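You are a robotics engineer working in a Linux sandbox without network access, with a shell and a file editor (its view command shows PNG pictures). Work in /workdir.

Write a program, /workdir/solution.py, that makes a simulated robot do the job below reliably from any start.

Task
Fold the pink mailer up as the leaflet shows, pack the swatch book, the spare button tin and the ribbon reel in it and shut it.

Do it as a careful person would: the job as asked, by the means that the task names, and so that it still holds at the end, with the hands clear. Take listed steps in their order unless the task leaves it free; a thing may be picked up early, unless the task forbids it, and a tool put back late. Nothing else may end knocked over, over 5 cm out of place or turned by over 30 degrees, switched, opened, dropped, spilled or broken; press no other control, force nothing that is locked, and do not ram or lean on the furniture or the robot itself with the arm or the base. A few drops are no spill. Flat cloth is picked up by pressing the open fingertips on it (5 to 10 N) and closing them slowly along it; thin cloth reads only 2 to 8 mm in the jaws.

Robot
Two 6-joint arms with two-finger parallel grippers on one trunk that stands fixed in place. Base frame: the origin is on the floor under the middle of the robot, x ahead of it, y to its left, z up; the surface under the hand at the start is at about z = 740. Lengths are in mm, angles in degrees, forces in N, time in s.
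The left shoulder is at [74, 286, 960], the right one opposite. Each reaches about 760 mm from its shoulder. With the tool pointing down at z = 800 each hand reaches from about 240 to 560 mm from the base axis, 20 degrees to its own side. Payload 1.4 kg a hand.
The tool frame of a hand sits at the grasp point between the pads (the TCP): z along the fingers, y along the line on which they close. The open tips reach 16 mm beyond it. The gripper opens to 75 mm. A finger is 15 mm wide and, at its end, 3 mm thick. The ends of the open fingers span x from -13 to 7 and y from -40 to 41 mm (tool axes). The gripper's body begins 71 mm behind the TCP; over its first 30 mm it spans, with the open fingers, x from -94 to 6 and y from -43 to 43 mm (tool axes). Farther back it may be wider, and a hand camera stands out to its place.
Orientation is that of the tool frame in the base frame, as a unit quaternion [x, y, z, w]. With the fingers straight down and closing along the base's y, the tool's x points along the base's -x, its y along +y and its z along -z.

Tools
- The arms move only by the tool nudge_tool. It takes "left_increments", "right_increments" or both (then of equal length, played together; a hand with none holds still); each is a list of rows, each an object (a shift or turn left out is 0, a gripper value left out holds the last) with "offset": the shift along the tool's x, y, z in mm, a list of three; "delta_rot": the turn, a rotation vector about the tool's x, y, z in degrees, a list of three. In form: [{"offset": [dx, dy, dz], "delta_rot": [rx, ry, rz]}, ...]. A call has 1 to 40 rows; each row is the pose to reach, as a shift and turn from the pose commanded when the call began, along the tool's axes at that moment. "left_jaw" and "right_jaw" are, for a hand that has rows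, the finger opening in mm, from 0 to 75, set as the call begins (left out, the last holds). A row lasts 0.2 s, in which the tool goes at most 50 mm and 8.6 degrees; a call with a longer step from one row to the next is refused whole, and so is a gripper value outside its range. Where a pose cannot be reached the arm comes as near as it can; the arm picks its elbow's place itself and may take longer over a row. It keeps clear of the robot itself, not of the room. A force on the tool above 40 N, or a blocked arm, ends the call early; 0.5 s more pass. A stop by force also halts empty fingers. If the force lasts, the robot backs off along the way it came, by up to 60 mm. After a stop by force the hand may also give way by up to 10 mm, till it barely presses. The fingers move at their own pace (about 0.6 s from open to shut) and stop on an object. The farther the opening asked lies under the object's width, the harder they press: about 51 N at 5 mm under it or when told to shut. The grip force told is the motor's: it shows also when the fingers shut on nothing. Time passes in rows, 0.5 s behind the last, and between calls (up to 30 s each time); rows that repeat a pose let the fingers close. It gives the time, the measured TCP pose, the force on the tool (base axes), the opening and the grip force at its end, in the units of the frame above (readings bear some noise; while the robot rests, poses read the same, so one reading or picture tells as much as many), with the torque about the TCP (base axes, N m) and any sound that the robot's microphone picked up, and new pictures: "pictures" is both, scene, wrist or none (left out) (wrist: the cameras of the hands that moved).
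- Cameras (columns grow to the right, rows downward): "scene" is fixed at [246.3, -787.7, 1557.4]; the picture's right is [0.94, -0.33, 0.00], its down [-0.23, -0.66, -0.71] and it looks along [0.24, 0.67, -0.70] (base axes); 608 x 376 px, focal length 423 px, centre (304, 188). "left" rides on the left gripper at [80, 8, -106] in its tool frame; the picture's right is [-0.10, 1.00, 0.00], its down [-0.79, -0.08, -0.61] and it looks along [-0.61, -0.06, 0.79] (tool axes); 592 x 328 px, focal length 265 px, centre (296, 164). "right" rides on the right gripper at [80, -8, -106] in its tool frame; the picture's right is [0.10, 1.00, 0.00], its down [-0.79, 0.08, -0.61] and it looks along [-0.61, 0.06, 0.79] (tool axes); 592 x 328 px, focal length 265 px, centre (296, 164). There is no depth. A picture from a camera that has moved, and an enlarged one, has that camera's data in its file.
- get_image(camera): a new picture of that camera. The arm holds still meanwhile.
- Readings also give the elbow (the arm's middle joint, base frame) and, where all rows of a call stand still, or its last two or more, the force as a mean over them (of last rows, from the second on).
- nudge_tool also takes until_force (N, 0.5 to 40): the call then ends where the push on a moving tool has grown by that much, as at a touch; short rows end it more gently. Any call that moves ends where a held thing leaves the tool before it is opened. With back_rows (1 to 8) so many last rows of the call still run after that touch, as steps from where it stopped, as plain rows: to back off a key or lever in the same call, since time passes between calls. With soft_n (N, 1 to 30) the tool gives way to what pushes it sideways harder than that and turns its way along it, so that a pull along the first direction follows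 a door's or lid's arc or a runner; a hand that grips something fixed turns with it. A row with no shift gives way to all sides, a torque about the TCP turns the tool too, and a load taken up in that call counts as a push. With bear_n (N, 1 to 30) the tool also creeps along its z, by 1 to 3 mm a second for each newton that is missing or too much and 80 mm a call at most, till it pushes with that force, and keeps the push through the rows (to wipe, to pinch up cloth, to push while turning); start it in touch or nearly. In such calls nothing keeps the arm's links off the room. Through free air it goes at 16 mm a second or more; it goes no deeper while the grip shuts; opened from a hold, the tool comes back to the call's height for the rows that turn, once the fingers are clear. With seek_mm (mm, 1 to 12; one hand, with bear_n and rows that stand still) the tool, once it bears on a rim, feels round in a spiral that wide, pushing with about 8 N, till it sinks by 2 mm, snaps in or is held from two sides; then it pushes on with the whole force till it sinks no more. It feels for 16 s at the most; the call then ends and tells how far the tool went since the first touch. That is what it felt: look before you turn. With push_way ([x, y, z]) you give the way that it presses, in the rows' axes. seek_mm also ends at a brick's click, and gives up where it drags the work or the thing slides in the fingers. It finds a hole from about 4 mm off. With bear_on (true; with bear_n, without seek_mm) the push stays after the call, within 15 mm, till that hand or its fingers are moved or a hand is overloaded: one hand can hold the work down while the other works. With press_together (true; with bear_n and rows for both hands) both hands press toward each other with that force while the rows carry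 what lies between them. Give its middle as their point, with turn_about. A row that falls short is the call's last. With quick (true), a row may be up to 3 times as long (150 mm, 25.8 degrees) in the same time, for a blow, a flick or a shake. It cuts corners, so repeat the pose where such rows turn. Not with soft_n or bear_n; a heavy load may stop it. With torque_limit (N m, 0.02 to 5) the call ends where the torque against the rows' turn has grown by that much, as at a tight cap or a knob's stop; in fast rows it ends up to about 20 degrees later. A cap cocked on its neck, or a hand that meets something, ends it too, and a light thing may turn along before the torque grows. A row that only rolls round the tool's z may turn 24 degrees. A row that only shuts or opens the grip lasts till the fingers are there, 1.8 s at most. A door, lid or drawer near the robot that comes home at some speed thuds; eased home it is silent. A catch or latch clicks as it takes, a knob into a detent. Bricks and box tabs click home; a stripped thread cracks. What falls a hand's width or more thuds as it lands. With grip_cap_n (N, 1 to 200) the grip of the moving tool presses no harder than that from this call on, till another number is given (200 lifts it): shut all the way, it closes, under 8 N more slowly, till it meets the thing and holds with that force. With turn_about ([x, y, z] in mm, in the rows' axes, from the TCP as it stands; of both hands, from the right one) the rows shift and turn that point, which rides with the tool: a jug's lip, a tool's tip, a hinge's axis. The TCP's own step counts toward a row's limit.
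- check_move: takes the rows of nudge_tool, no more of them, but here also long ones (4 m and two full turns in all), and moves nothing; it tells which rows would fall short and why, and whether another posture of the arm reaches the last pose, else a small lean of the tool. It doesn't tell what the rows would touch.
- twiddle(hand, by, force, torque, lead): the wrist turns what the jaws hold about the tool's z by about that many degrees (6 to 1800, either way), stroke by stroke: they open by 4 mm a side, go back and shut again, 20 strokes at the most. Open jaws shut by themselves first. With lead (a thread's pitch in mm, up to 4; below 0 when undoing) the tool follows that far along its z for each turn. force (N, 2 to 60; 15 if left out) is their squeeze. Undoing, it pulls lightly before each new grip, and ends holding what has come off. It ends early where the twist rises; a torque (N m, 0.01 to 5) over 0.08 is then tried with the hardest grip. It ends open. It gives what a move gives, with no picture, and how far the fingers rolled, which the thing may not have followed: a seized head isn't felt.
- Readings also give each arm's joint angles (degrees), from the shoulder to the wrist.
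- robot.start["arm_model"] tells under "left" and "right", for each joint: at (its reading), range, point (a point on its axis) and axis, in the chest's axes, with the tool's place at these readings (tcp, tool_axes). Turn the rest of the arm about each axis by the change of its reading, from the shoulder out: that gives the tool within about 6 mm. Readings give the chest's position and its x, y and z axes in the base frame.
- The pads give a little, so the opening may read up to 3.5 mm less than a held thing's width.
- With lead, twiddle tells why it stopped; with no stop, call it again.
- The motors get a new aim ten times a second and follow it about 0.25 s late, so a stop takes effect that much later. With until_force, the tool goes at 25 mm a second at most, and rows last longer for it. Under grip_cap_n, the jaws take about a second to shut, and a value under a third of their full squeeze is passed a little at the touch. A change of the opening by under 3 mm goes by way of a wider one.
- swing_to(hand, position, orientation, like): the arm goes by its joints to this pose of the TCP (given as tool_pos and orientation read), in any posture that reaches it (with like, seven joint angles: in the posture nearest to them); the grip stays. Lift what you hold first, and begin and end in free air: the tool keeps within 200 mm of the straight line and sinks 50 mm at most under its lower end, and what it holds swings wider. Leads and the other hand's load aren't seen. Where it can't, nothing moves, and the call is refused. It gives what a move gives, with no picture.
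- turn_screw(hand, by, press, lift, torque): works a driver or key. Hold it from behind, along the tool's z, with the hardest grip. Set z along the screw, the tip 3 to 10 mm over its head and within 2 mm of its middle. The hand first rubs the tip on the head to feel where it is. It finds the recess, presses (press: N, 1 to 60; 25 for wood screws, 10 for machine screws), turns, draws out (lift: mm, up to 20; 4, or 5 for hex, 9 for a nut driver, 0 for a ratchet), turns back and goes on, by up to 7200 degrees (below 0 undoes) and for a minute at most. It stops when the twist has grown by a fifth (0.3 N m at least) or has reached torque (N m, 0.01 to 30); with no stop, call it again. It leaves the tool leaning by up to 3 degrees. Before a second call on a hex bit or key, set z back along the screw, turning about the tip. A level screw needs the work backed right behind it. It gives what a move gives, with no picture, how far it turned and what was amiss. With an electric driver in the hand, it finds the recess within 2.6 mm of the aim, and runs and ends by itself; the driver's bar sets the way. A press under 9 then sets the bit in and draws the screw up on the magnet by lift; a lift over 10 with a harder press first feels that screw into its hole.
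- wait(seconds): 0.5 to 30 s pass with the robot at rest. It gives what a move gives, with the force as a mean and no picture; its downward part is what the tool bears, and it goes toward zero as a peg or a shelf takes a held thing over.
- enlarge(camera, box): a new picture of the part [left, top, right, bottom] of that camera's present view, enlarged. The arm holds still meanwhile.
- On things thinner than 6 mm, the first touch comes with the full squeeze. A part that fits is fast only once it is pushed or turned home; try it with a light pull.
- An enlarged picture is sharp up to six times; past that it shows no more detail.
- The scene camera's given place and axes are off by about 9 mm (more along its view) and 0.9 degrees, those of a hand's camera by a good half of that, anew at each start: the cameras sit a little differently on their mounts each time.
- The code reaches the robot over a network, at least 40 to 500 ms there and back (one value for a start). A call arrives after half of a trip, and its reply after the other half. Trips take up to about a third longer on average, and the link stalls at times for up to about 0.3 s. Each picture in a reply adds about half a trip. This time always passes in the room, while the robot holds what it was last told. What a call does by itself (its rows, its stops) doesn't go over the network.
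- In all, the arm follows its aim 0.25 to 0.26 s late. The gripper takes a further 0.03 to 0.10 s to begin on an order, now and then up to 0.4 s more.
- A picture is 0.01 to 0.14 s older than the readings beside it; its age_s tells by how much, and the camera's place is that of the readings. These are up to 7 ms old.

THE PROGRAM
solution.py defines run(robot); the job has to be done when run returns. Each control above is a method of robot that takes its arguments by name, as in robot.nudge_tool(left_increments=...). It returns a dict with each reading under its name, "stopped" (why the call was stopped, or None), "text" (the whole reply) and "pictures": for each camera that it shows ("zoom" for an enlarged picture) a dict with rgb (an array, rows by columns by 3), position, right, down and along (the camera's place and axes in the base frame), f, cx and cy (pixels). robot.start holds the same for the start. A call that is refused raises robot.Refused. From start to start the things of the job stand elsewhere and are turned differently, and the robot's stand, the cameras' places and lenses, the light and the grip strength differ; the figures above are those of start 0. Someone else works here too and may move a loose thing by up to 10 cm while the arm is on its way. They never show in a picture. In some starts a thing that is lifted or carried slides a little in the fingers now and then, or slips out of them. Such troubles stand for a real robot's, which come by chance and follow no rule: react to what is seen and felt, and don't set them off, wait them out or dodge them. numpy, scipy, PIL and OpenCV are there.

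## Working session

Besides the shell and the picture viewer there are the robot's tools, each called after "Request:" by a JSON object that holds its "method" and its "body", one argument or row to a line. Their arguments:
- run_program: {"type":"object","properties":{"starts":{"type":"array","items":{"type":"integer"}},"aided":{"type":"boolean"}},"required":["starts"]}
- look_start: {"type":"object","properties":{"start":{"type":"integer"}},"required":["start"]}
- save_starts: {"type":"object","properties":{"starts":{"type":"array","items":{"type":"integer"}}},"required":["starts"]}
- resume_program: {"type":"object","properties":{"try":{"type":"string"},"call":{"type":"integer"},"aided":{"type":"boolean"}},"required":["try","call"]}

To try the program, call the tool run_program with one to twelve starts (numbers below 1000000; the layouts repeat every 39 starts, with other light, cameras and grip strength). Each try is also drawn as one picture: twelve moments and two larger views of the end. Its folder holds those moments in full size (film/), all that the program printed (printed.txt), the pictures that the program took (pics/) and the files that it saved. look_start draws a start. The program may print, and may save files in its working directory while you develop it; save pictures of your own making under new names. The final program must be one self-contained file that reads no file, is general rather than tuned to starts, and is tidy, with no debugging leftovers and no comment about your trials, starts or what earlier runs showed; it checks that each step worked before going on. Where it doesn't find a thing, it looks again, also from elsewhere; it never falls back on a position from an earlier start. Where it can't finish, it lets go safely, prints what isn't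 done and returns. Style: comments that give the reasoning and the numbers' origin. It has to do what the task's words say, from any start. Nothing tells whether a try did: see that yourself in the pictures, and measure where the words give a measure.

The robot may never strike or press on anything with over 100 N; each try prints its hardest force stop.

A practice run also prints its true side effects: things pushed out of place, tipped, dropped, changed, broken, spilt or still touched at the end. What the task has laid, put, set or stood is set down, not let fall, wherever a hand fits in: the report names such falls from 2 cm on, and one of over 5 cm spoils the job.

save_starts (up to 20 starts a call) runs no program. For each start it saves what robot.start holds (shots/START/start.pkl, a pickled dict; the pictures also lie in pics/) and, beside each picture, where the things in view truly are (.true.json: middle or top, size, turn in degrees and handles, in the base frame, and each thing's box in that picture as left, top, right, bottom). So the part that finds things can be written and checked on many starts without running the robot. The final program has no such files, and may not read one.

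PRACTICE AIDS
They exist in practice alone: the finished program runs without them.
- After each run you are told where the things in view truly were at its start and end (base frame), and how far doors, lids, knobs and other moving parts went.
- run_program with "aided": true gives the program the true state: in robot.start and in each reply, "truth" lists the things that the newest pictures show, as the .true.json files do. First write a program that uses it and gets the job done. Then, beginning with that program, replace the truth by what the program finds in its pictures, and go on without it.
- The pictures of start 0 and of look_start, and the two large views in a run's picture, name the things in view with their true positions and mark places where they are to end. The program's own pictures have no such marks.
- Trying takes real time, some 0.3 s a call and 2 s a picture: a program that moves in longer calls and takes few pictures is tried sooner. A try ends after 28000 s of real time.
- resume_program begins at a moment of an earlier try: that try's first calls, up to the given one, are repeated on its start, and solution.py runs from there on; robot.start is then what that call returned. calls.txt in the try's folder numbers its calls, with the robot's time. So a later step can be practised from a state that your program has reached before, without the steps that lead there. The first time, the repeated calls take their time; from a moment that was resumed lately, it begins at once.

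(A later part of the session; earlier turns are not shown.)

```bash
cd /workdir; cat src/e3_things.py src/e4_look.py src/i_job.py; cat dev/exp.py
```

```text
# ---------------------------------------------------------------- finding the table and the three things

THICKNESS = 16                              # of all three things


def lying(x, y, yaw=0):
    return pose(rot([0, 0, yaw]), [x, y, TABLE])


def ramp(value, low, high):
    return np.clip((value - low) / (high - low), 0, 1).astype(np.float32)


def disc(radius):
    return cv2.getStructuringElement(cv2.MORPH_ELLIPSE, (2 * round(radius) + 1,) * 2)


def classify(view):
    """For each pixel how much it looks like wood, dark, red and pale, judged against the table's own colour."""
    if view.classes is None:
        zone = GRID[30:130, 45:285]
        wood = view.sample(view.evidence(), zone) < -0.9
        usual = np.median(view.sample(view.rgb, zone)[wood], axis=0) if wood.sum() > 50 else WOOD
        red, green, blue = np.log((view.rgb + 8) / (usual + 8)).transpose(2, 0, 1)
        # Against the wood, red - green and blue - green are 0.12 and 0.32 on the card, 0.6 and 0.4 on the reel,
        # -0.13 and 0.2 on the tin and on the book. Shadows leave both near 0.
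        reddish, grey = ramp(red - green, 0.25, 0.42), ramp(blue - red, 0.1, 0.25)
        plain = ramp(pinkness(view.rgb), 0.06, 0.03)
        view.classes = {
            "wood": ramp(red - green, -0.07, -0.04) * ramp(np.abs(blue - green), 0.13, 0.08) * ramp(green, -0.9, -0.7),
            # Where they mirror the lamp, the black book turns white (blue - red 0.4) and the wood pale (up to 0.25).
            "dark": np.max([ramp(red, -1.1, -1.5), grey * ramp(red, -0.4, -0.7), plain * ramp(blue - red, 0.25, 0.33)],
                           axis=0) * (1 - reddish),
            "red": reddish,
            "pale": plain * ramp(blue - red, 0.15, 0.27) * ramp(green, -0.4, -0.15)}
    return view.classes


def from_above(views, kind, grid, table=None):
    """For each point of a level grid the share of the views in which it looks like this.

    Given the table's map, only what stands against the table counts: the floor beyond it is as dark as the book.
    """
    total, count = 0, 1e-6
    for view in views:
        # A view from straight above counts most: it is the sharpest and has the least in the way.
        rays = unit(view.camera[:3, 3] - grid)
        weight = (view.sample(view.open, grid) > 0.99) * rays[..., 2] ** 3
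        if table is not None:
            weight *= look_up(table, grid - rays * (grid[..., 2:] - TABLE) / rays[..., 2:]) > 0
        total += weight * view.sample(classify(view)[kind], grid)
        count += weight
    return (total / count).astype(np.float32)


def free_table(views, box):
    """For each cell of GRID how many mm it lies inside the table's free part (outside: below 0).

    The flat blank and anything as small as the three things count as free.
    """
    table = (cv2.blur(from_above(views, "wood", GRID), (3, 3)) > 0.45).astype(np.uint8)
    table = cv2.morphologyEx(table, cv2.MORPH_OPEN, disc(1)) | (panel_at(apply(inverse(box), GRID)) > 0)
    table = cv2.morphologyEx(np.pad(table, 12), cv2.MORPH_CLOSE, disc(11))[12:-12, 12:-12]
    table = cv2.morphologyEx(table, cv2.MORPH_OPEN, disc(5))
    labels = cv2.connectedComponents(table, connectivity=4)[1]
    table = (labels == np.bincount(labels[table > 0]).argmax()).astype(np.uint8)
    return CELL * (cv2.distanceTransform(table, cv2.DIST_L2, 5) - cv2.distanceTransform(1 - table, cv2.DIST_L2, 5))


def look_up(table, points):
    """A map on GRID at these points."""
    cells = np.clip(np.round((points[..., :2] - GRID[0, 0, :2]) / CELL), 0, np.array(table.shape) - 1).astype(int)
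    return table[cells[..., 0], cells[..., 1]]


class Thing:
    def __init__(self, name, colour, length, width, table):
        self.name, self.colour, self.length, self.width, self.table = name, colour, length, width, table
        self.round = length == width
        self.place = None                   # its frame on the table, x along its length
        self.arm = None                     # the arm on whose side it lies
        self.grasp = None                   # that hand's pose in its frame

    def gap(self, points, place=None):
        """How far these points lie outside its outline, seen from above; inside it is below 0."""
        local = np.abs(apply(inverse(self.place if place is None else place), points)[..., :2])
        if self.round:
            return np.linalg.norm(local, axis=-1) - self.width / 2
        beyond = local - [self.length / 2, self.width / 2]
        return np.linalg.norm(np.maximum(beyond, 0), axis=-1) + np.minimum(beyond.max(-1), 0)

    def match(self, views, grid, allowed, yaws, rim):
        """Its best place on this grid and a score up to 1: its colour inside the outline, none in a rim round it."""
        cell = grid[1, 0, 0] - grid[0, 0, 0]
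        # Where both its top and its foot fall on its colour is where it stands; the tin's side mirrors the table.
        # Closing fills in the lettering.
        levels = [from_above(views, self.colour, grid + height * EZ, self.table)
                  for height in ((THICKNESS,) if self.colour == "pale" else (0, THICKNESS))]
        colour = np.min([cv2.morphologyEx(level, cv2.MORPH_CLOSE, disc(14 / cell)) for level in levels], axis=0)
        size = int((math.hypot(self.length, self.width) / 2 + rim) / cell) + 1
        patch = np.stack(np.mgrid[-size:size + 1, -size:size + 1, :1], -1)[:, :, 0] * cell
        best = -2, None
        for yaw in (0,) if self.round else yaws:
            gap = self.gap(patch, lying(0, 0, yaw))
            inside = ramp(gap, cell / 2, -cell / 2)
            around = ramp(gap, rim + cell / 2, rim - cell / 2) - inside
            scores = np.where(allowed, cv2.filter2D(colour, -1, inside / inside.sum() - around / around.sum()), -1)
            _, score, _, (column, row) = cv2.minMaxLoc(scores)
            if score > best[0]:
                near = (scores > score - 0.02) & (np.linalg.norm(grid - grid[row, column], axis=-1) < 10)
                best = score, lying(*grid[near].mean(0)[:2], yaw)
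        return best[1], best[0]

    def search(self, views):
        return self.match(views, GRID, (self.table > 15) & (GRID[..., 0] < 700), range(0, 180, 10), 20)

    def refine(self, views, near, reach=25):
        span = np.arange(-reach - 65., reach + 66)
        grid = np.stack(np.meshgrid(span + near[0, 3], span + near[1, 3], near[2, 3], indexing="ij"), -1)[:, :, 0]
        return self.match(views, grid, np.linalg.norm(grid - near[:3, 3], axis=-1) < reach,
                          rotvec(near)[2] + np.arange(-16, 17, 2), 8)


def make_things(table):
    return [Thing("swatch book", "dark", 85, 52, table), Thing("ribbon reel", "red", 48, 48, table),
            Thing("spare button tin", "pale", 46, 46, table)]


# ---------------------------------------------------------------- looking at the mailer while it is folded

def rim_at(box, angles):
    frames = placed_panels(box, angles)[RIM_PANEL - 1]
    return np.einsum("nij,nj->ni", frames[:, :3, :3], RIM) + frames[:, :3, 3]


def scan_hinge(views, fit, angles, hinge):
    """The angle at which most of the outline of what the hinge carries falls on a step in light or colour."""
    turns = np.arange(-45 if "ear" in hinge else -15, min(angles.get(hinge, 0) + 25, 110), 1.5)
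    scores, index = 0, CARRIED[hinge]
    normals = placed_panels(fit.box, angles)[:, :3, 2]
    index = np.flatnonzero(index & ((RIM_NEXT == 0) | ((normals[RIM_PANEL - 1] * normals[RIM_NEXT - 1]).sum(1) < 0.7)))
    for view, camera in zip(views, fit.cameras):
        view = copy.copy(view)
        view.camera, eye, rgb = camera, camera[:3, 3], cv2.GaussianBlur(view.rgb, (0, 0), 0.8)
        shades = np.dstack([np.log(rgb[..., 1] + 10) / 0.15, pinkness(rgb) / 0.05, rgb[..., 0] * view.open])
        score = []
        for turn in turns:
            frames = placed_panels(fit.box, {**angles, hinge: turn})
            points, across, pixel, _ = rim_seen(view, frames, index)
            line = view.sample(shades, points[:, None] + (pixel * across)[:, None] * np.arange(-4, 4.1)[:, None])
            shows = (card_depth(frames, eye, points) > 0.998) & (line[:, :2, 2].min(1) > 70)
            facing = np.abs((frames[RIM_PANEL[index] - 1, :3, 2] * unit(points - eye)).sum(1))
            shows = shows * np.minimum(facing / 0.35, 1)
            step = np.abs(line[:, 5:-1, :2] - line[:, 2:-4, :2]).max((1, 2))
            score.append((shows * (np.minimum(step, 1) * (line[:, 0, 1] > 0.8) - 0.55)).sum())
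        scores = scores + np.array(score)
    return turns[scores.argmax()]


class Watcher(Looker):
    def lookout(self, arm, target, far):
        """A pose on the hand's own side of the mailer from which the camera sees this point."""
        spot = np.array([320, arm.side * min(arm.side * self.box[1, 3] + far, arm.wall - 190), TABLE + 230])
        x, y, z = target - spot
        # The fingers hide much of what lies more than 33 degrees off their line; the picture begins at 6 degrees.
        lean = math.degrees(math.atan2(math.hypot(x, y), -z)) - 18
        hands = [hand_pose(spot, np.clip(math.degrees(math.atan2(y, x)), -most, most), -lean * unit([x, y]) - [back, 0])
                 for most in (64, 48, 32) for back in (0, 7, 14, 21)]
        return max(hands, key=lambda hand: min(arm.room(hand), 12))

    def look_at(self, arm, hinges, far):
        """A picture of the mailer and an enlarged one of these panels."""
        moving = np.any([CARRIED[name] for name in hinges] or [RIM_PANEL == 1], axis=0)
        target = (rim_at(self.box, self.angles)[moving].mean(0) + self.box[:3, 3] + 30 * EZ) / 2
        self.move(arm, self.lookout(arm, target, far), step=32, turn=7, jaw=75, rest=2)
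        view = self.picture(arm)
        size = np.array(view.rgb.shape[1::-1])
        corner = np.clip(view.project(target) - size / 4, 0, size / 2)
        reply = self.call("enlarge", camera=arm.name, box=np.r_[corner, corner + size / 2].astype(int).tolist())
        return view, View(reply["pictures"]["zoom"], arm)

    def slack(self, name):
        """By how many degrees a hinge may have strayed since it was last seen."""
        if name[-1] in self.locked and "wing" not in name:
            return 0.2
        return 8 if name in self.angles or "ear" in name else 2

    def read_mailer(self, views, hinges, box):
        """Fit the mailer's place, try the back wall and these hinges at all angles, and fit again."""
        loose = {"box": (8, 2.5), "camera": (0.15, 0.7), **{name: self.slack(name) for name in HINGES}}
        angles = dict(self.angles)
        for reaches in ((16, 10, 6, 4), (8, 5, 3)):
            fit = Fit(views, box, angles, loose, reaches)
            box = fit.box
            for name in ["back"] * ("back" not in hinges and not self.locked) + list(hinges):
                angles[name] = scan_hinge(views, fit, angles, name)
        return Fit(views, box, angles, {**loose, **{name: 2 for name in hinges}}, (4, 3, 3))

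    def look(self, arm, *hinges, far=220):
        """Learn anew where the mailer lies and how these hinges stand."""
        for farther in (0, -50, 50):
            views = self.look_at(arm, hinges, far + farther)
            fit = self.read_mailer(views, hinges, self.box)
            if fit.share < 0.55:            # it may have been pushed farther than the search for its edges reaches
                fit = max((self.read_mailer(views, hinges, self.box @ pose(rot([0, 0, yaw]), (x, y, 0)))
                           for x in (0, -30, 30) for y in (0, -30, 30) for yaw in (0, -12, 12)),
                          key=lambda fit: fit.met.sum() * fit.share)
            if fit.met.sum() > 200 and fit.share > 0.45:
                self.box = fit.box
                self.angles.update({name: fit.angles[name] for name in ("back", *hinges)})
                return fit  # DEV
                return
        raise Trouble("the mailer cannot be made out in the pictures")


# ---------------------------------------------------------------- the job

class Job(Pusher):
    def steps(self):
        """The leaflet's order. The things go in before the lid's flaps are folded, which would overhang the tray."""
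        return [("clear the table", self.prepare),
                ("push the blank into place", self.push_into_place),
                ("raise the back wall", self.fold_back),
                ("raise the front wall", self.fold_front),
                ("turn the mailer round", self.bring_round),
                ("fold and lock the side walls", self.fold_sides),
                ("pack the three things", self.pack_all),
                ("fold the lid's wings and tuck flap", self.fold_flaps),
                ("shut the lid", self.shut)]

    def prepare(self):
        views = self.calibrate()
        self.plan_places(views)
        self.find_things(views)
        self.clear_table()

    def let_go(self):
        """Set down what is carried, take any push off, and lift both hands clear."""
        for arm in self.arms.values():
            with contextlib.suppress(Trouble, self.robot.Refused):
                if arm.load:
                    self.put_back(arm.load)
                self.move(arm, arm.pose, step=7)
                self.back_off(arm)
                self.rise(arm, 150)


def run(robot):
    job = Job(robot)
    steps = job.steps()
    for number, (_, step) in enumerate(steps):
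        try:
            step()
        except (Trouble, robot.Refused) as trouble:
            job.let_go()
            print(f"Stopped, because {trouble}. Not done:", "; ".join(name for name, _ in steps[number:]))
            return
    print("The mailer is folded, packed and shut.")
from core import *
import core,harness,pickle,os
from harness import say
def _gs(v): return {**v.__dict__,'classes':None,'rgb':v.rgb.astype('u1'),'open':v.open.astype('u1')}
def _ss(v,d): v.classes=None;v.__dict__.update(d);v.rgb=v.rgb.astype('f4');v.open=v.open.astype('f4')
View.__getstate__=_gs;View.__setstate__=_ss
Top=[c for c in vars(core).values() if isinstance(c,type) and issubclass(c,Robot)][-1]
class DB(Top):
    """dev robot: logs every move"""
    def play(s,rows,jaws=None,rest=0,**o):
        try: return Robot.play(s,rows,jaws,rest,**o)
        finally:
            r=s.robot.log[s.robot.n]
            for a in set(rows)|set(jaws or {}):
                s.robot.stops.append((s.robot.n,a.side,a.goal.copy(),a.aim.copy(),a.q.copy(),a.way.copy(),a.push.copy(),a.opening))
                Mi=inverse(s.box) if getattr(s,"box",None) is not None else np.eye(4)
                f=lambda v,n=0:','.join(f'{x:.{n}f}' for x in v)
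                say(f"[{s.robot.n}] {a.name[0]} {f(apply(Mi,a.tip))} off {f(Mi[:3,:3]@(a.tip-apply(a.target,[0,0,TIP])))} F {f(Mi[:3,:3]@a.force(),1)} o{a.opening:.0f}",(r['stopped'] or '')[:60],*[v for k,v in r.items() if k=='heard'])
    def W(s,tip,yaw=0,lean=(0,0),finger=(0,0)):
        """hand pose in the mailer frame (yaw 0: camera to the front)"""
        return s.M@hand_pose(tip,yaw+90,lean,finger)
    def F(s,*f): return s.M[:3,:3]@np.array(f,float)
    def see(s,p=(0,0,30),w=230,*cams):
        c=s.scene;d=apply(s.box,p)-c['position'];z=d@c['along']
        u=c['cx']+c['f']*(d@c['right'])/z;v=c['cy']+c['f']*(d@c['down'])/z;k=w*c['f']/z
        s.call('enlarge',camera='scene',box=[int(x) for x in(max(0,u-k),max(0,v-k*.62),min(608,u+k),min(376,v+k*.62))]);n0=s.robot.n
        for cam in cams: s.call('get_image',camera=cam)
        T=s.robot.truth
        m=T['']
        A={k.replace('right ','R').replace('left ','L').replace(' wall','').replace('wall ','').replace(' ear','E').replace('lid ','').replace(' flap',''):round(v['now']) for k,v in T.items() if 'now' in v and v['n']>=n0};old=getattr(s,'oldA',{});s.oldA={**old,**A}
        say(f'   SEE {n0}: box',*[int(x) for x in m['centre']],m['yaw'],m['tilt'],*[f'{k}={v}' for k,v in A.items() if abs(v-old.get(k,0))>0])
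    def zoom(s,arm,p,w=50):
        u=apply(inverse(camera_mount(arm.side,arm.errors)),p);u=u[:2]/u[2]*264.8+[296,164]
        return s.call('enlarge',camera=arm.name,box=[int(u[0]-w),int(u[1]-w*.55),int(u[0]+w),int(u[1]+w*.55)])
    def peek(s,arm,p,w=60):
        s.zoom(arm,apply(inverse(arm.pose),apply(s.box,p)),w)
    def trueA(s):
        import re
        A={}
        for k,v in s.robot.truth.items():
            if 'now' in v:
                e={'right':' R','left ':' L'}.get(k[:5],'');k=re.sub('right |left | wall$| flap|wall ','',k).replace('lid wing','wing');A[k+e]=(v['now'],v['n'])
        return A
    def look(s,arm,*h,far=220):
        n0=s.robot.n;prior=s.box,dict(s.angles);F=None
        try: F=Top.look(s,arm,*h,far=far)
        finally:
            b=s.box;s.see((0,20,40),260);A=s.trueA();T=s.trueM();s.box=b
            s.robot.looks.append(dict(n=n0,arm=arm.name,hinges=h,views=pickle.dumps(s._V),prior=prior,box=T,angles=A,locked=set(s.locked),other=s.other(arm).pose,tilt=s.robot.truth['']['tilt']));del s._V
            say('   LOOK',arm.name,place_of(T),'prior off',apply(inverse(T),prior[0][:3,3])[:2],'err',apply(inverse(T),b[:3,3])[:2],rotvec(inverse(T)@b)[2].round(1),F and f'met {F.met.sum()} {F.share:.2f}',{k:(round(s.angles[k]),round(A[k][0]) if A[k][1]>n0 else None) for k in h})
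    def look_at(s,*a):
        s._V=Top.look_at(s,*a);return s._V
    def calibrate(s):
        v=Top.calibrate(s);s.gauge();say('misfit',len(s.misfit),np.sqrt((s.misfit**2).mean()).round(2));return v
    def work(s,after=None,until=None):
        names='start A back front C tray packed flaps shut'.split();st=list(zip(names,[f for _,f in s.steps()]))
        for n,f in st[names.index(after)+1 if after else 0:]:
            f();s.ckpt(n);s.done=n
            if n==until: break
    def trueM(s):
        T=s.robot.truth;n=T['']['n']
        LOC={'right outer wall':(93.2,0),'left outer wall':(-93.2,0),'front wall':(0,-56.5),'back wall':(0,56.5)}
        a=[0j];b=[complex(*T['']['centre'][:2])];ys=[]
        for k,v in LOC.items():
            if k in T and T[k]['n']==n: a.append(complex(*v));b.append(complex(*T[k]['pivot'][:2]))
        a=np.array(a);b=np.array(b);r=np.vdot(a-a.mean(),b-b.mean())+1e4*np.exp(1j*np.radians(T['']['yaw']));r/=abs(r);c=b.mean()-r*a.mean()
        s.M=getattr(s,'G',np.eye(4))@box_pose(c.real,c.imag,np.degrees(np.angle(r)));s.box=s.M;return s.M
    def gauge(s):
        est=s.box;s.G=np.eye(4);s.G=est@inverse(s.trueM());s.box=est
        say('gauge',s.box[:2,3]-s.M[:2,3],rotvec(s.G)[2].round(2))
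    def cmp(s,tag=''):
        b=s.box;T=s.trueM();s.box=b;say(f'   {tag} box',place_of(b),'err',apply(inverse(T),b[:3,3])[:2],rotvec(inverse(T)@b)[2].round(1))
    def find_flat(s):
        Top.find_flat(s);s.cmp()
    def picture(s,arm):
        v=Top.picture(s,arm);s.robot.views.append((s.robot.n,v.arm.name,v.q,v.way,v.arm.opening,s.box,dict(s.angles)));return v
    def take(s,t,l):
        say('   take',t.name,place_of(t.place));Top.take(s,t,l);g=t.grasp;v=s.robot.truth[t.name]
        say('   took',place_of(t.place),'true',place_of(s.G@lying(*v['centre'][:2],v['yaw'])),'lean',round(np.degrees(np.arccos(-g[2,2]))));return g
    def find_again(s,t): say('   AGAIN',t.name);Top.find_again(s,t)
    def ckpt(s,name):
        r=s.robot;s.robot=None;pickle.dump((r.n,s,r.truth),open(f'ck_{name}.pkl','wb'));s.robot=r;open(f't_{name}','w').write(str([v['time_s'] for v in r.log.values() if 'time_s' in v][-1]));say('CKPT',name,r.n)
def load(run,name,start='*'):
    import glob
    return pickle.load(open(sorted(glob.glob(f'/workdir/runs/{run:03d}_start{start}/ck_{name}.pkl'))[-1],'rb'))
def begin(robot,ck=None):
    if ck is None:
        B=DB(harness.Proxy(robot));B.box=None;B.scene={k:v for k,v in robot.start['pictures']['scene'].items() if k!='rgb'};return B
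    import glob
    n,B,tr=pickle.load(open(sorted(glob.glob(f'/workdir/runs/{ck[0]:03d}_start{ck[2] if len(ck)>2 else "*"}/ck_{ck[1]}.pkl'))[-1],'rb'));B.robot=harness.Proxy(robot,n);B.robot.truth=tr;B.left=B.arms['left'];B.right=B.arms['right']
    B.angles=getattr(B,'angles',{});B.locked=getattr(B,'locked',{e for e in 'RL' if B.angles.get('top '+e,0)>70})
    for a in B.arms.values(): a.load=None;a.gains=getattr(a,'gains',np.ones(3))
    B.clicks=0
    for t in getattr(B,'things',[]): t.table=B.table
    return B

def main(go,ck):
    def run(robot):
        nonlocal ck
        if isinstance(ck,list):
            import glob
            q=robot.start['left_tool_pos'],robot.start['time_s']
            ck=min((abs(float(open(f'{d}/t_{n}').read())+.4-q[1]),(r,n,d.split('start')[-1])) for r,n in ck for d in glob.glob(f'/workdir/runs/{r:03d}_*') if os.path.exists(f'{d}/t_{n}'))[1];say('resumed',ck)
        B=begin(robot,ck);B.box=getattr(B,"box",getattr(B,"M",None))
        try: go(B)
        except Trouble as e: say('TROUBLE',e);print('TROUBLE',e);B.box is None or B.see((0,20,40),300,'left','right');B.let_go()
        finally: print('reached',getattr(B,'done',None));B.robot.save()
    return run
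```

```bash
cd /workdir; cat src/g_items.py src/h_push.py
```

```text
# ---------------------------------------------------------------- the three things

# Where each thing goes on the mailer's floor: x, the y at which it is lowered and that to which it is slid, and
# the lean that keeps the gripper's body off the upright lid. The fingers need 51 mm to a side wall, the tuck
# flap 5 mm behind the front wall.
BERTHS = {"swatch book": (-30, 3, 3, 20), "ribbon reel": (30, 20, 29, 32), "spare button tin": (30, -25, -17, 16)}


def grasp_of(yaw, lean):
    """The hand in a thing's frame. It leans to its camera's side only, so that both fingertips stay level."""
    return hand_pose((0, 0, 3 + lean / 10), yaw, (-lean * cosd(yaw), -lean * sind(yaw)))


def above(hand, height):
    """A leaning hand draws back as it rises, or the thing under it would leave its camera's picture."""
    way = EZ - hand[:3, 2]
    return shifted(hand, height * way / way[2])


class Packer(LidFolder):
    def plan_places(self, views):
        """Choose where the blank is folded first, and its way from there round to face the robot."""
        self.table = free_table(views, self.box)
        # A cabinet stands 20 mm beyond the table's left end, a chair 150 mm beyond the right one.
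        for arm, gap in ((self.left, 15), (self.right, 130)):
            arm.wall = gap + np.median(np.where(self.table > 0, arm.side * GRID[..., 1], 0).max(1)[55:95])
        room = np.where(GRID[..., 0] > 300, self.table, 99)     # the blank may hang over the table's near edge

        def clearance(places, points, enough):
            return min(enough, *(look_up(room, apply(box_pose(*place), points)).min() for place in places))

        # The first folds need both the front wall and the far end of the lid in reach, and the blank clear of the
        # robot's stand. It is turned to the left where the leaflet stands in the way of its right flap.
        y = min(114, self.left.wall - 512)
        self.first = np.array(max(((409, y, -8), (409, y, -2), (409, y, 4), (409, y + 12, 8)),
                                  key=lambda place: clearance([place], OUTLINE, 35)))
        self.detour = max(([(405, y - 20, -25), (384, y, -45), (372, y - 5, -65), (374, y - 86, -82), (378, 0, -90)]
                           for y in (y + 86, y + 116, y + 146)),
                          key=lambda places: clearance(places, OUTLINE[np.abs(OUTLINE[:, 1]) < 60], 30))
        # These spots lie beyond all that the blank and the hands sweep while they fold.
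        self.left.aside, self.right.aside = (300, max(520, self.detour[1][1] + 320)), (320, -440)

    def find_things(self, views):
        self.things = make_things(self.table)
        for thing in self.things:
            place, score = thing.search(views)
            thing.place = thing.refine(views, place)[0] if score > 0.45 else None
        for thing in self.things:
            if thing.place is None:
                self.seek(thing, self.arms.values())
            thing.arm = self.left if thing.place[1, 3] > 0 else self.right

    def seek(self, thing, arms):
        """Look for a thing all over the table."""
        views = []
        for view in (view for arm in arms for view in self.survey(arm)):
            views.append(view)
            place, score = thing.search(views)
            if score > 0.62:
                break
        if score < 0.42:
            raise Trouble(f"the {thing.name} was not found")
        thing.place = thing.refine(views, place)[0]

    def clearance(self, hand):
        """How far the hand stays from the mailer and from the leaflet, which leans back by 30 degrees."""
        balls = apply(hand, HAND_BALLS[:, :3])
        rim = rim_at(self.box, self.angles)
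        feet = balls - 0.45 * (balls[:, 2:] - TABLE) * EX
        room = np.where(feet[:, 0] > 450, look_up(self.table, feet), 99)
        return (np.minimum(room, np.linalg.norm(balls[:, None] - rim, axis=2).min(1)) - HAND_BALLS[:, 3]).min()

    def best_grasp(self, thing, place, leans):
        """The grasp that leaves the most room to the arm and the fingers, and its merit (below 0: none will do)."""
        others = [other for other in self.things if other is not thing]
        prints = np.array([[x, y * (thing.width / 2 + 11), TIP] for x in (-20, -7, 6) for y in (-1, 1)])

        def merit(yaw, lean):
            hand = place @ grasp_of(yaw, lean)
            fingers = apply(hand, prints)
            free = min([other.gap(fingers).min() for other in others] + [self.clearance(hand), 15])
            room = min([thing.arm.room(above(hand, up)) for up in (0, 35, 70)] + [12])
            on_card = panel_at(apply(inverse(self.box), fingers)).any() and not self.angles
            return min(free + 3, 2 * room - 4) + 0.3 * (free + room) - lean / 5 - 4 * on_card

        best = max((merit(yaw, lean), yaw, lean) for yaw in range(0, 360, 15 if thing.round else 180) for lean in leans)
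        return grasp_of(*best[1:]), best[0]

    def holds(self, thing):
        """A thing may slip out at any time. The pads give, so the opening reads a little under its width."""
        thing.arm.load = thing if abs(thing.arm.opening - thing.width + 1) < 5 else None
        return thing.arm.load is not None

    def release(self, thing, jaw):
        self.grip(thing.arm, jaw, grip_cap_n=200)
        thing.arm.load = None

    def take(self, thing, leans):
        """Pick a thing up, after a look from above and one from close by, since it may have been moved meanwhile."""
        for _ in range(8):
            thing.grasp, _ = self.best_grasp(thing, thing.place, leans)
            with contextlib.suppress(Stopped):
                score, shift = self.close_in(thing)
                if score > 0.55 and shift > 12:         # it lies a little aside: plan the grasp anew
                    self.rise(thing.arm, 70)
                    continue
                if score > 0.55 and self.lift(thing):
                    return
            self.find_again(thing)
        raise Trouble(f"the {thing.name} could not be picked up")

    def close_in(self, thing):
        """Bring the open fingers over a thing. Tells how well it was seen, and how far from where it was expected."""
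        arm, views = thing.arm, []
        for approach, height in ((self.swing, 70), (self.move, 24)):
            approach(arm, above(thing.place @ thing.grasp, height), jaw=75, rest=2)
            views.append(self.picture(arm))
            place, score = thing.refine(views[-1:], thing.place)
            shift = distance(place, thing.place)[0]
            if score < 0.55 or shift > 12:
                thing.place = place
                break
            thing.place = thing.refine(views, thing.place)[0]
        return score, shift

    def lift(self, thing):
        arm, hand = thing.arm, thing.place @ thing.grasp
        self.move(arm, shifted(hand, 20 * EZ), hand, jaw=thing.width + 20, step=6)
        if arm.pose[2, 3] > hand[2, 3] + 7:             # a finger stands on it
            return False
        self.grip(arm, 0, grip_cap_n=25)
        self.move(arm, shifted(hand, 24 * EZ), step=10)
        return self.holds(thing)

    def set_down(self, thing, place):
        self.move(thing.arm, place @ thing.grasp, step=7)
        self.release(thing, thing.width + 18)
        self.rise(thing.arm, 70)
        thing.place = lying(*place[:2, 3]) if thing.round else place

    def put_back(self, thing):
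        """Return a carried thing to where it was taken from, over the top of the mailer's walls."""
        self.rise(thing.arm, 100)
        self.move(thing.arm, *(above(thing.place @ thing.grasp, height) for height in (90, 24)))
        self.set_down(thing, thing.place)

    def find_again(self, thing):
        arm = thing.arm
        if arm.load:
            self.put_back(thing)
        self.rise(arm, 20)
        self.release(thing, 75)
        self.rise(arm, 130)
        self.seek(thing, [arm])

    def free_spot(self, thing):
        """The place nearest to the side of the table where a thing has room and can be taken up again for packing."""
        arm, size = thing.arm, math.hypot(thing.length, thing.width) / 2 if not thing.round else thing.width / 2
        room = np.min([other.gap(GRID) - 22 for other in self.things if other is not thing] + [self.table], axis=0)
        card = (panel_at(apply(inverse(self.box), GRID)) == 0).astype(np.uint8)
        room = np.minimum(room, CELL * cv2.distanceTransform(card, cv2.DIST_L2, 5) - 10)
        far = np.linalg.norm(GRID[..., :2] - arm.aside, axis=-1) + 20 * np.maximum(size + 15 - room, 0)
        far += np.maximum(290 - GRID[..., 0], 0)        # nearer than this the hand is cramped by its own shoulder
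        return GRID.reshape(-1, 3)[far.argmin(), :2]

    def set_aside(self, thing):
        arm, lean = thing.arm, BERTHS[thing.name][3]

        def merit(place):
            """The carry has to be within reach, and so has the book's grasp for packing later."""
            room = min(arm.room(between(thing.place, place, share) @ thing.grasp) for share in (0.35, 0.7, 1))
            later = 0 if thing.round else min(self.best_grasp(thing, place, (lean,))[1], 15)
            return 3 * min(room, 8) + later - distance(place, thing.place)[1] / 50

        for _ in range(4):
            self.take(thing, (0, 12, 24, 36))
            spot = self.free_spot(thing)
            goal = max((lying(*spot, yaw) for yaw in range(0, 360, 15)), key=merit)
            with contextlib.suppress(Stopped):
                self.move(arm, shifted(goal @ thing.grasp, 24 * EZ))
            if self.holds(thing) and distance(arm.pose, goal @ thing.grasp)[0] < 60:
                self.set_down(thing, goal)
                return
            self.find_again(thing)
        raise Trouble(f"the {thing.name} could not be moved out of the way")

    def clear_table(self):
        """The things lie where the flat blank has to go, so they are put by the table's sides first."""
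        for thing in sorted(self.things, key=lambda thing: -abs(thing.place[1, 3])):
            x, y = thing.place[:2, 3] - thing.arm.aside
            clear = y * thing.arm.side > (-75 if thing.round else -20) and x < 110
            if not clear or self.best_grasp(thing, thing.place, BERTHS[thing.name][3:])[1] < 8:
                self.set_aside(thing)
                self.park(thing.arm)

    def lies_inside(self, thing):
        """Look steeply down into the tray."""
        arm = thing.arm
        beside = self.side(arm)((200, -30, 140), 90, (8, -14))
        self.move(arm, beside, self.side(arm)((62, -12, 125), 90, (8, -12)), jaw=75, rest=2)
        views = [self.picture(arm)]
        self.move(arm, beside)
        return any(thing.refine(views, self.box @ pose(rot([0, 0, yaw]), CARD / 2 * EZ), 72)[1] > 0.45
                   for yaw in ((0,) if thing.round else range(0, 180, 30)))

    def carry_in(self, thing):
        """Carry a thing to its berth, let go there and draw the hand out. Tells whether it lies in the tray.

        It is carried low as far as it can be, and enters the tray near the middle: if it has slid in the fingers,
        it then meets a wall's face and not its edge.
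        """
        arm, (x, y, slid, lean) = thing.arm, BERTHS[thing.name]

        def hand(x, y, height):
            return Place(self.box)((x, y, CARD / 2 + 3 + lean / 10 + height), 0, (0, -lean))

        over, outside = hand(x, y / 3, 95), hand(-190 * arm.side, -40, 115)
        self.move(arm, hand(-210 * arm.side, -20, 22), step=30)
        if not self.holds(thing):
            return False
        for stations, step in (([hand(-165 * arm.side, -10, 95), over], 30),
                               ([hand(x, y / 3, 72), hand(x, y, 25), hand(x, y, 12)], 12),
                               ([hand(x, y, 0), hand(x, slid, 0)], 5)):
            self.move(arm, *stations, step=step)
            if not self.holds(thing):
                break
        held = arm.load is not None
        if held and arm.pose[2, 3] > arm.target[2, 3] + THICKNESS + 10:     # it has caught on a wall
            return False
        self.release(thing, thing.width + 8 if held else 0)
        self.rise(arm, 60)
        self.move(arm, over, outside, step=20)
        self.see((0, 0, 0), 150)
        return held or self.lies_inside(thing)

    def pack(self, thing):
        for _ in range(4):
            self.take(thing, BERTHS[thing.name][3:])
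            with contextlib.suppress(Stopped):
                if self.carry_in(thing):
                    self.park(thing.arm)
                    return
            self.holds(thing)
            self.find_again(thing)
            self.look(thing.arm)
        raise Trouble(f"the {thing.name} could not be packed")

    def pack_all(self):
        for thing in self.things:
            self.pack(thing)


# ---------------------------------------------------------------- pushing the flat blank into place

FIRST_SLACK = np.array([13, 25, 5])         # mm and degrees by which the blank may miss its first place
STROKE_STEP, STROKE_STEPS = 18, 12


def place_of(box):
    return np.array([box[0, 3], box[1, 3], rotvec(box)[2]])


def moved(places, points):
    """Points of the blank (as complex numbers) when it lies at these places (x, y, yaw)."""
    return places[..., 0] + 1j * places[..., 1] + points * np.exp(1j * np.radians(places[..., 2]))


def plane(points):
    return np.stack([points.real, points.imag, np.full(points.shape, TABLE)], -1)


def make_strokes():
    """Pushes square to the blank's straight edges: the finger's path, and the blank's shift and turn on the way.

    A sheet that is pushed at r from the middle of its area turns by (r x f) / c^2 for each mm that it goes,
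    where c is the mean distance of its area from that middle.
    """
    area = (np.argwhere(PANEL_MAP > 0) - 640) @ [0.5, 0.5j]
    middle = area.mean()
    spread = np.abs(area - middle).mean()
    contacts, fingers, shifts, turns = [], [], [], []
    for point, out in zip(RIM[:, :2] @ [1, 1j], RIM_OUT[:, :2] @ [1, 1j]):
        card = panel_at(plane(point + out * np.array([-2 - 13j, -2 + 13j, 3 - 17j, 3 + 17j, 3, 26 - 17j, 26 + 17j]))) > 0
        if card[:2].all() and not card[2:].any() and all(abs(point - other) > 26 for other in contacts):
            contacts.append(point)
            spin = ((point - middle).conjugate() * -out).imag / spread ** 2 + 1e-9
            pole = middle - 1j * out / spin
            turn = np.exp(1j * np.sign(spin) * STROKE_STEP * np.arange(STROKE_STEPS + 1) / abs(point - pole))
            fingers.append(np.r_[point + 16 * out, pole + (point + 5 * out - pole) * turn[1:]])
            shifts.append(pole * (1 - turn[1:]))
            turns.append(np.angle(turn[1:], deg=True))
    return np.array(fingers), np.array(shifts), np.array(turns)


class PushPlanner:
    """Searches for the fewest strokes of one finger that bring the blank to its first place."""

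    def __init__(self, table, things, goal, arms):
        self.goal = goal
        self.fingers, self.shifts, self.turns = make_strokes()
        loose = np.min([thing.gap(GRID) for thing in things], axis=0)
        far = GRID[..., 0] > 300            # nearer than this, what is not table is the air beyond its edge
        room = np.minimum(np.minimum(np.where(far, table, 99), loose + 8), GRID[..., 0] - 128)
        self.low = np.array([250, -200, -180])
        self.cell = np.array([8, 8, 3])
        places = np.stack(np.mgrid[250:600:8, -200:400:8, -180:180:3], -1)
        self.room = np.full(places.shape[:-1], 99.)
        for point in OUTLINE[::6, :2] @ [1, 1j]:
            self.room = np.minimum(self.room, look_up(room, plane(moved(places, point))))
        # A hand gets its fingertips down to the table within 585 mm of its shoulder, leaning by 30 degrees at most.
        x, y = GRID[..., 0], GRID[..., 1]
        self.reach = {arm: (np.hypot(x - 60, y - 300 * arm.side) < 585) & (x > 245) & (arm.side * y > -130)
                      & (arm.side * y < arm.wall - 90) & (table > np.where(far, 55, 14)) & (loose > 35) for arm in arms}

    def cells(self, places):
        places = np.concatenate([places[..., :2], wrap(places[..., 2:])], -1)
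        cells = np.clip(np.round((places - self.low) / self.cell), 0, np.array(self.room.shape) - 1).astype(int)
        return np.ravel_multi_index(np.moveaxis(cells, -1, 0), self.room.shape)

    def off(self, places):
        """How far places are from the first place, in units of its slack."""
        gap = places - self.goal
        return np.abs(np.concatenate([gap[..., :2], wrap(gap[..., 2:])], -1)) / FIRST_SLACK

    def effort(self, arm, paths):
        """What a stroke up to each point of these paths costs this hand: about 1, or inf if it is out of reach.

        A finger that is pushed straight away from its shoulder may dig into the table, so that costs more.
        """
        outward = (unit(paths[..., :1, :2] - [60, 300 * arm.side]) * unit(paths[..., 1:2, :2] - paths[..., :1, :2])).sum(-1)
        cost = 1 + 5 * np.maximum(outward - 0.6, 0) - arm.side * paths[..., :1, 1] / 1e4
        return np.where(np.logical_and.accumulate(look_up(self.reach[arm], paths), -1)[..., 1:], cost, np.inf)

    def first_stroke(self, place, shunned):
        """The best plan's first stroke, at none of the shunned contacts: the contact, the hand and the finger's path."""
        least = min(self.room.flat[self.cells(place)] - 4, 14)
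        places, costs, firsts, best = place[None], np.zeros(1), None, (np.inf, None)
        reached = np.full(self.room.size, np.inf)
        for _ in range(14):
            here = places[:, None, None]
            shift = moved(here, self.shifts)
            after = np.stack([shift.real, shift.imag, here[..., 2] + self.turns], -1)
            cells, fingers = self.cells(after), plane(moved(here, self.fingers))
            room = self.room.flat[cells]
            hands = np.array([self.effort(arm, fingers) for arm in self.reach])
            cost = costs[:, None, None] + hands.min(0) + np.cumsum(0.02 + 0.012 * np.maximum(30 - room, 0), -1)
            if firsts is None:
                start, cost[0, shunned] = (hands[:, 0], fingers[0]), np.inf
            chosen = np.argwhere(np.logical_and.accumulate(room > least, -1) & (cost < reached[cells]))
            firsts = chosen[:, 1:] if firsts is None else firsts[chosen[:, 0]]
            places, costs, cells = (table[tuple(chosen.T)] for table in (after, cost, cells))
            off = self.off(places)
            final = np.where(off.max(1) < 0.6, costs + off.max(1), np.inf)
            if len(final) and final.min() < best[0]:
                best = final.min(), firsts[final.argmin()]
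            if not len(final) or best[0] < costs.min() + 1:
                break
            # Keep the most promising plans, but only one in each neighbourhood, so that detours stay among them.
            order = np.argsort(costs + np.linalg.norm(off * FIRST_SLACK / [90, 90, 22], axis=1))
            order = order[np.sort(np.unique(np.round(places[order] / [24, 24, 7]) @ [1, 1e2, 1e4], return_index=True)[1])]
            places, costs, firsts = (table[order[:1200]] for table in (places, costs, firsts))
            reached[cells[order[:1200]]] = costs
        if best[1] is None:
            raise Trouble("there is no room to push the mailer to where it can be folded")
        (hands, fingers), (contact, last) = start, best[1]
        return contact, list(self.reach)[hands[:, contact, last].argmin()], fingers[contact, :last + 2]


class Pusher(Packer):
    def stroke(self, arm, path):
        """Slide the shut fingertips along the table; 3 N keep them down although the arm's height is 2 mm in doubt."""
        x, y = path[:, :2].mean(0) - [60, 300 * arm.side]
        bearing, inward, ways = math.degrees(math.atan2(y, x)), -unit([x, y]), unit(np.diff(path, axis=0))

        def merit(choice):
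            hands = [hand_pose(point, *choice) for point in (path[0], path[-1])]
            room = min(arm.room(shifted(hand, up * EZ)) for hand in hands for up in (0, 45))
            # Where friction bends the soft wrist so that the fingertips dig in, they stick like a pushed stick.
            sinking = [arm.softness(arm.solve(hand)[0])[2] for hand in hands]
            digging = max(give @ way / give[2] for give, way in zip(sinking, ways[[0, -1]]))
            return (min(room, 12) - np.linalg.norm(choice[1]) / 8 - abs(choice[0] - bearing) / 100
                    - 12 * max(digging - 0.3, 0))

        style = max(((bearing + turn, lean * inward + ahead * ways.mean(0)[:2]) for turn in (-90, -45, 0, 45, 90)
                     for lean in (-10, 0, 12, 22, 32) for ahead in (0, 15)), key=merit)
        hands = [hand_pose(point, *style) for point in path]
        self.swing(arm, shifted(hands[0], 45 * EZ), jaw=0)
        self.move(arm, shifted(hands[0], 10 * EZ))
        self.move(arm, (hands[0], -3 * EZ), *((hand, 2 * way - 3 * EZ) for hand, way in zip(hands[1:], ways)),
                  (shifted(hands[-1], 3 * EZ - 7 * ways[-1]), 0 * EZ), shifted(hands[-1], 22 * EZ - 9 * ways[-1]), step=9)
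        self.rise(arm, 45)

    def watch(self, arm):
        self.swing(arm, hand_pose([330, 290 * arm.side, 970], -60 * arm.side, (-8, 24 * arm.side)), jaw=75, rest=2)

    def find_flat(self):
        """Both hands watch the flat blank from its sides."""
        views = [self.picture(arm) for arm in self.arms.values()]
        fit = Fit(views, match_blank(views)[0], {}, {"box": (15, 5), "camera": (0.2, 1)}, (14, 8, 4, 3, 3))
        if fit.met.sum() < 200 or fit.share < 0.7:
            raise Trouble("the mailer does not lie flat where the hands can see it")
        self.box = fit.box

    def push_into_place(self):
        planner = PushPlanner(self.table, self.things, self.first, self.arms.values())
        for arm in self.arms.values():
            self.watch(arm)
        self.find_flat()
        shunned = []
        for _ in range(30):
            before = self.box
            if planner.off(place_of(before)).max() < 1:
                return
            contact, arm, path = planner.first_stroke(place_of(before), shunned)
            try:
                self.stroke(arm, path)
            except Stopped:
                self.back_off(arm)
            self.watch(arm)
            self.find_flat()
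            shunned = shunned + [contact] if sum(distance(before, self.box)) < 5 else []
        raise Trouble("the mailer could not be pushed to where it can be folded")
```

```bash
cd /workdir; cat dev/t13.py; cat dev/tx.py; cat dev/pk.py; grep -h "CKPT" runs/074_start74/log.txt; python3 dev/t13.py '074_*' 2>&1 | tail -40
```

```text
# roll summary: angles at each SEE between drawnX and the next LOOK
import sys,glob,pickle,re
for d in sorted(sum([glob.glob(f'/workdir/runs/{a}') for a in sys.argv[1:]],[])):
    txt=open(d+'/log.txt').read()
    if 'drawnL' not in txt: continue
    L=pickle.load(open(d+'/log.pkl','rb'))
    for e,w in (('L','left'),('R','right')):
        m=re.search(r'CKPT drawn'+e+r' (\d+)(.*?)LOOK',txt,re.S)
        if not m: continue
        out=[]
        ns=[int(n) for n in re.findall(r'SEE (\d+)',m.group(2))][:-1]
        for n in ns[:7]:
            T={x['name'].replace('pink mailer ',''):x.get('now') for x in L[n].get('truth') or []}
            g=lambda k:'-' if T.get(k) is None else round(T[k])
            out.append(f"{g(w+' wall top')}/{g(w+' inner wall')}"+(f"(b{g('back wall')} f{g('front wall')})" if n==ns[0] else ''))
        cl=[n-int(m.group(1)) for n in range(int(m.group(1)),ns[-1]+6) if 'click' in L[n].get('heard','')]
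        print(d[14:],e,*out,'click@',cl)
# tx.py run/start a b : reply texts
import sys,pickle
from show import *
L=pickle.load(open(rundir(sys.argv[1])+'/log.pkl','rb'))
for i in range(int(sys.argv[2]),int(sys.argv[3])+1):
    r=L[i];print(i,r.get('tool'),r.get('time_s'),r.get('stopped'),[(k,v) for k,v in r.items() if 'reach' in k or k=='heard'],*[(r[a+'_tool_pos'],r[a+'_joint angles']) for a in sys.argv[4:] if a+'_tool_pos' in r])
# pk.py out-scale cols run/start:idx[:cam] ... -> dev/a.png
import sys,pickle,cv2
from show import *
a=sys.argv[1:];sc=float(a[0]);cols=int(a[1]);ims=[];names=[]
for x in a[2:]:
    r,i,*c=x.split(':');L=pickle.load(open(rundir(r)+'/log.pkl','rb'));c=c[0] if c else ''
    for i in range(int(i.split('-')[0]),int(i.split('-')[-1])+1):
        for k,p in (L.get(i,{}).get('pictures') or {}).items():
            if k.startswith(c): ims.append(Image.fromarray(p['rgb'] if p['rgb'] is not None else cv2.imdecode(p['jpg'],1)));names.append(f'{r} {i} {k}')
grid(ims,names,'/workdir/dev/a.png',cols,sc);print(len(names))
CKPT start 133
CKPT A 159
CKPT back 196
CKPT front 228
CKPT C 244
CKPT swap1 276
CKPT drawnL 316
074_start40 L 90/12(b85 f91) 74/106 82/99 click@ [21]
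074_start40 R 90/14(b- f91) 73/107 82/98 click@ [21]
074_start47 L 86/14(b83 f90) 81/100 click@ [17]
074_start47 R 86/15(b- f91) 69/110 80/100 click@ [24]
074_start53 L 86/15(b83 f90) 80/101 81/99 click@ [21]
074_start53 R 85/15(b- f91) 72/108 80/100 click@ [18]
074_start56 L 84/15(b82 f90) 70/110 74/106 75/105 78/102 78/102 79/101 click@ [48]
074_start56 R 85/15(b- f90) 70/110 79/101 80/101 81/100 click@ [32]
074_start58 L 86/15(b83 f90) 70/110 78/102 78/102 80/100 click@ [29]
074_start58 R 86/16(b- f90) 71/109 80/100 click@ [18]
074_start66 L 87/14(b84 f90) 70/110 80/100 click@ [24]
074_start66 R 86/15(b- f90) 80/100 click@ [18]
074_start67 L 86/14(b83 f90) 70/110 69/110 69/111 80/100 click@ [26]
074_start67 R 86/16(b- f90) 70/110 80/100 click@ [18]
074_start73 L 85/15(b83 f90) 72/108 80/100 click@ [21]
074_start73 R 85/16(b- f90) 70/110 81/100 click@ [27]
074_start74 L 63/38(b81 f90) 68/112 68/112 64/115 65/114 64/116 64/116 click@ []
074_start76 L 87/15(b84 f90) 71/109 83/97 click@ [18]
074_start76 R 87/14(b- f91) 74/105 82/99 click@ [24]
```

```bash
cd /workdir; for d in runs/074_* runs/073_*; do echo $d $(grep LOOK $d/log.txt | grep -o "{'back': ([0-9]*, [0-9A-Za-z]*)}" | tr -d "{}'" | tr '\n' ' '); done; sed -n '/CKPT A/,/CKPT back/p' runs/074_start74/log.txt | cut -c1-220
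```

```text
runs/074_start40 back: (56, 56) back: (86, 84) back: (85, 85)
runs/074_start44
runs/074_start47 back: (59, 59) back: (88, 85) back: (83, 84)
runs/074_start53 back: (59, 59) back: (87, 85) back: (83, 83)
runs/074_start56 back: (59, 58) back: (87, 85) back: (82, 82)
runs/074_start58 back: (57, 56) back: (86, 84) back: (83, 83)
runs/074_start66 back: (57, 57) back: (86, 84) back: (84, 84)
runs/074_start67 back: (59, 59) back: (85, 83) back: (83, 84)
runs/074_start69
runs/074_start73 back: (58, 58) back: (86, 84) back: (83, 83)
runs/074_start74 back: (56, 56) back: (83, 81) back: (81, 81)
runs/074_start76 back: (56, 56) back: (86, 84) back: (84, 84)
runs/073_start23 back: (57, 56) back: (85, 83) back: (83, 83)
runs/073_start24 back: (59, 59) back: (86, 84) back: (83, 83)
runs/073_start27 back: (57, 56) back: (86, 84)
runs/073_start28 back: (56, 56) back: (84, 83)
runs/073_start30 back: (56, 56) back: (84, 82)
runs/073_start31 back: (57, 57) back: (86, 84) back: (82, 82)
runs/073_start34 back: (56, 56) back: (84, 82)
runs/073_start37 back: (57, 57) back: (85, 83)
CKPT A 159
[160] r 1,-27,71 off 1,-2,1 F 0.1,0.6,0.3 o75 
[161] r 1,-26,11 off 1,-1,1 F 0.2,0.6,0.4 o0 
[162] r -2,-30,-1 off 5,-1,2 F -0.1,0.8,-14.9 o0 
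[163] l -26,277,83 off 0,-2,-0 F -0.3,-0.0,0.6 o75 
[164] l -24,278,25 off 3,-1,1 F -0.0,0.1,-0.5 o70 
[165] l -26,276,4 off 0,-0,1 F -0.1,0.1,-1.8 o70 
[166] l -27,269,6 off -1,-0,1 F -0.3,-2.8,0.0 o70 
[167] l -27,275,3 off 2,-0,1 F -0.3,0.1,-1.7 o70 
[168] l -27,270,3 off 2,-1,1 F -0.3,-3.5,-1.5 o70 
[169] l -20,268,40 off 1,-8,4 F -0.4,-2.4,1.2 o70 
[170] l -24,260,33 off -3,-0,-3 F 0.1,-1.0,0.6 o70 
   SEE 171: box 413 102 741 -12.0 0 back=4 lid=4 tuck=1
[172] l -24,-119,191 off -0,-0,-1 F 0.1,-0.6,-1.0 o70 
   SEE 173: box 413 102 741 -12.0 0 back=124 lid=9 tuck=4
[174] l -25,220,231 off -1,-1,-1 F -0.2,-0.0,0.2 o70 
[175] l -151,273,228 off -3,-2,-0 F 0.8,-0.3,-1.1 o75 
   SEE 178: box 414 102 741 -12.0 0 back=56 lid=1
   LOOK left [407.7  98.8 -12.1] prior off [ 0.5 -1.7] err [ 2.  -0.3] -0.0 met 601 0.78 {'back': (56, 56)}
[179] r -3,-28,6 off 5,3,1 F -0.5,-0.8,-0.8 o0 
[180] r -7,-32,7 off 2,-1,-2 F -0.1,0.1,-0.4 o0 
[181] r -4,-51,6 off -4,-1,-4 F 0.2,-0.0,-0.1 o0 
[182] r -7,-53,-0 off -1,-0,1 F 0.4,0.9,-14.0 o0 
[183] l 1,234,211 off 1,2,-1 F -0.1,-0.0,0.0 o0 
[184] l -1,10,48 off -1,-5,4 F 0.3,-1.2,-3.9 o0 
[185] l -1,4,42 off 0,-4,6 F 0.5,-3.8,-9.4 o0 
[186] l -1,2,39 off 1,-6,4 F 0.9,-3.3,-10.9 o0 
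[187] l -1,2,39 off 0,-7,3 F 1.2,-2.5,-11.4 o0 
[188] l -1,2,37 off 1,-7,2 F 1.4,-1.3,-11.5 o0 
   SEE 189: box 414 100 741 -12.0 0 LbackE=-27 back=147 lid=-2 tuck=0 RbackE=-27
[190] l -0,150,88 off -0,-1,-1 F -0.0,0.1,0.2 o0 
[191] l -151,274,228 off -0,-1,-1 F -0.4,0.2,0.9 o75 
   SEE 194: box 414 100 741 -12.0 0 LbackE=-10 back=81 lid=1 RbackE=-10
   LOOK left [407.7  97.  -12. ] prior off [1.6 1.4] err [1.9 0.1] -0.3 met 504 0.92 {'back': (83, 81)}
[195] r -7,-49,6 off -2,2,-0 F 0.2,-0.2,-0.5 o0 
[196] r -8,-52,16 off -3,-0,-2 F -0.2,0.1,-1.3 o0 
CKPT back 196
```

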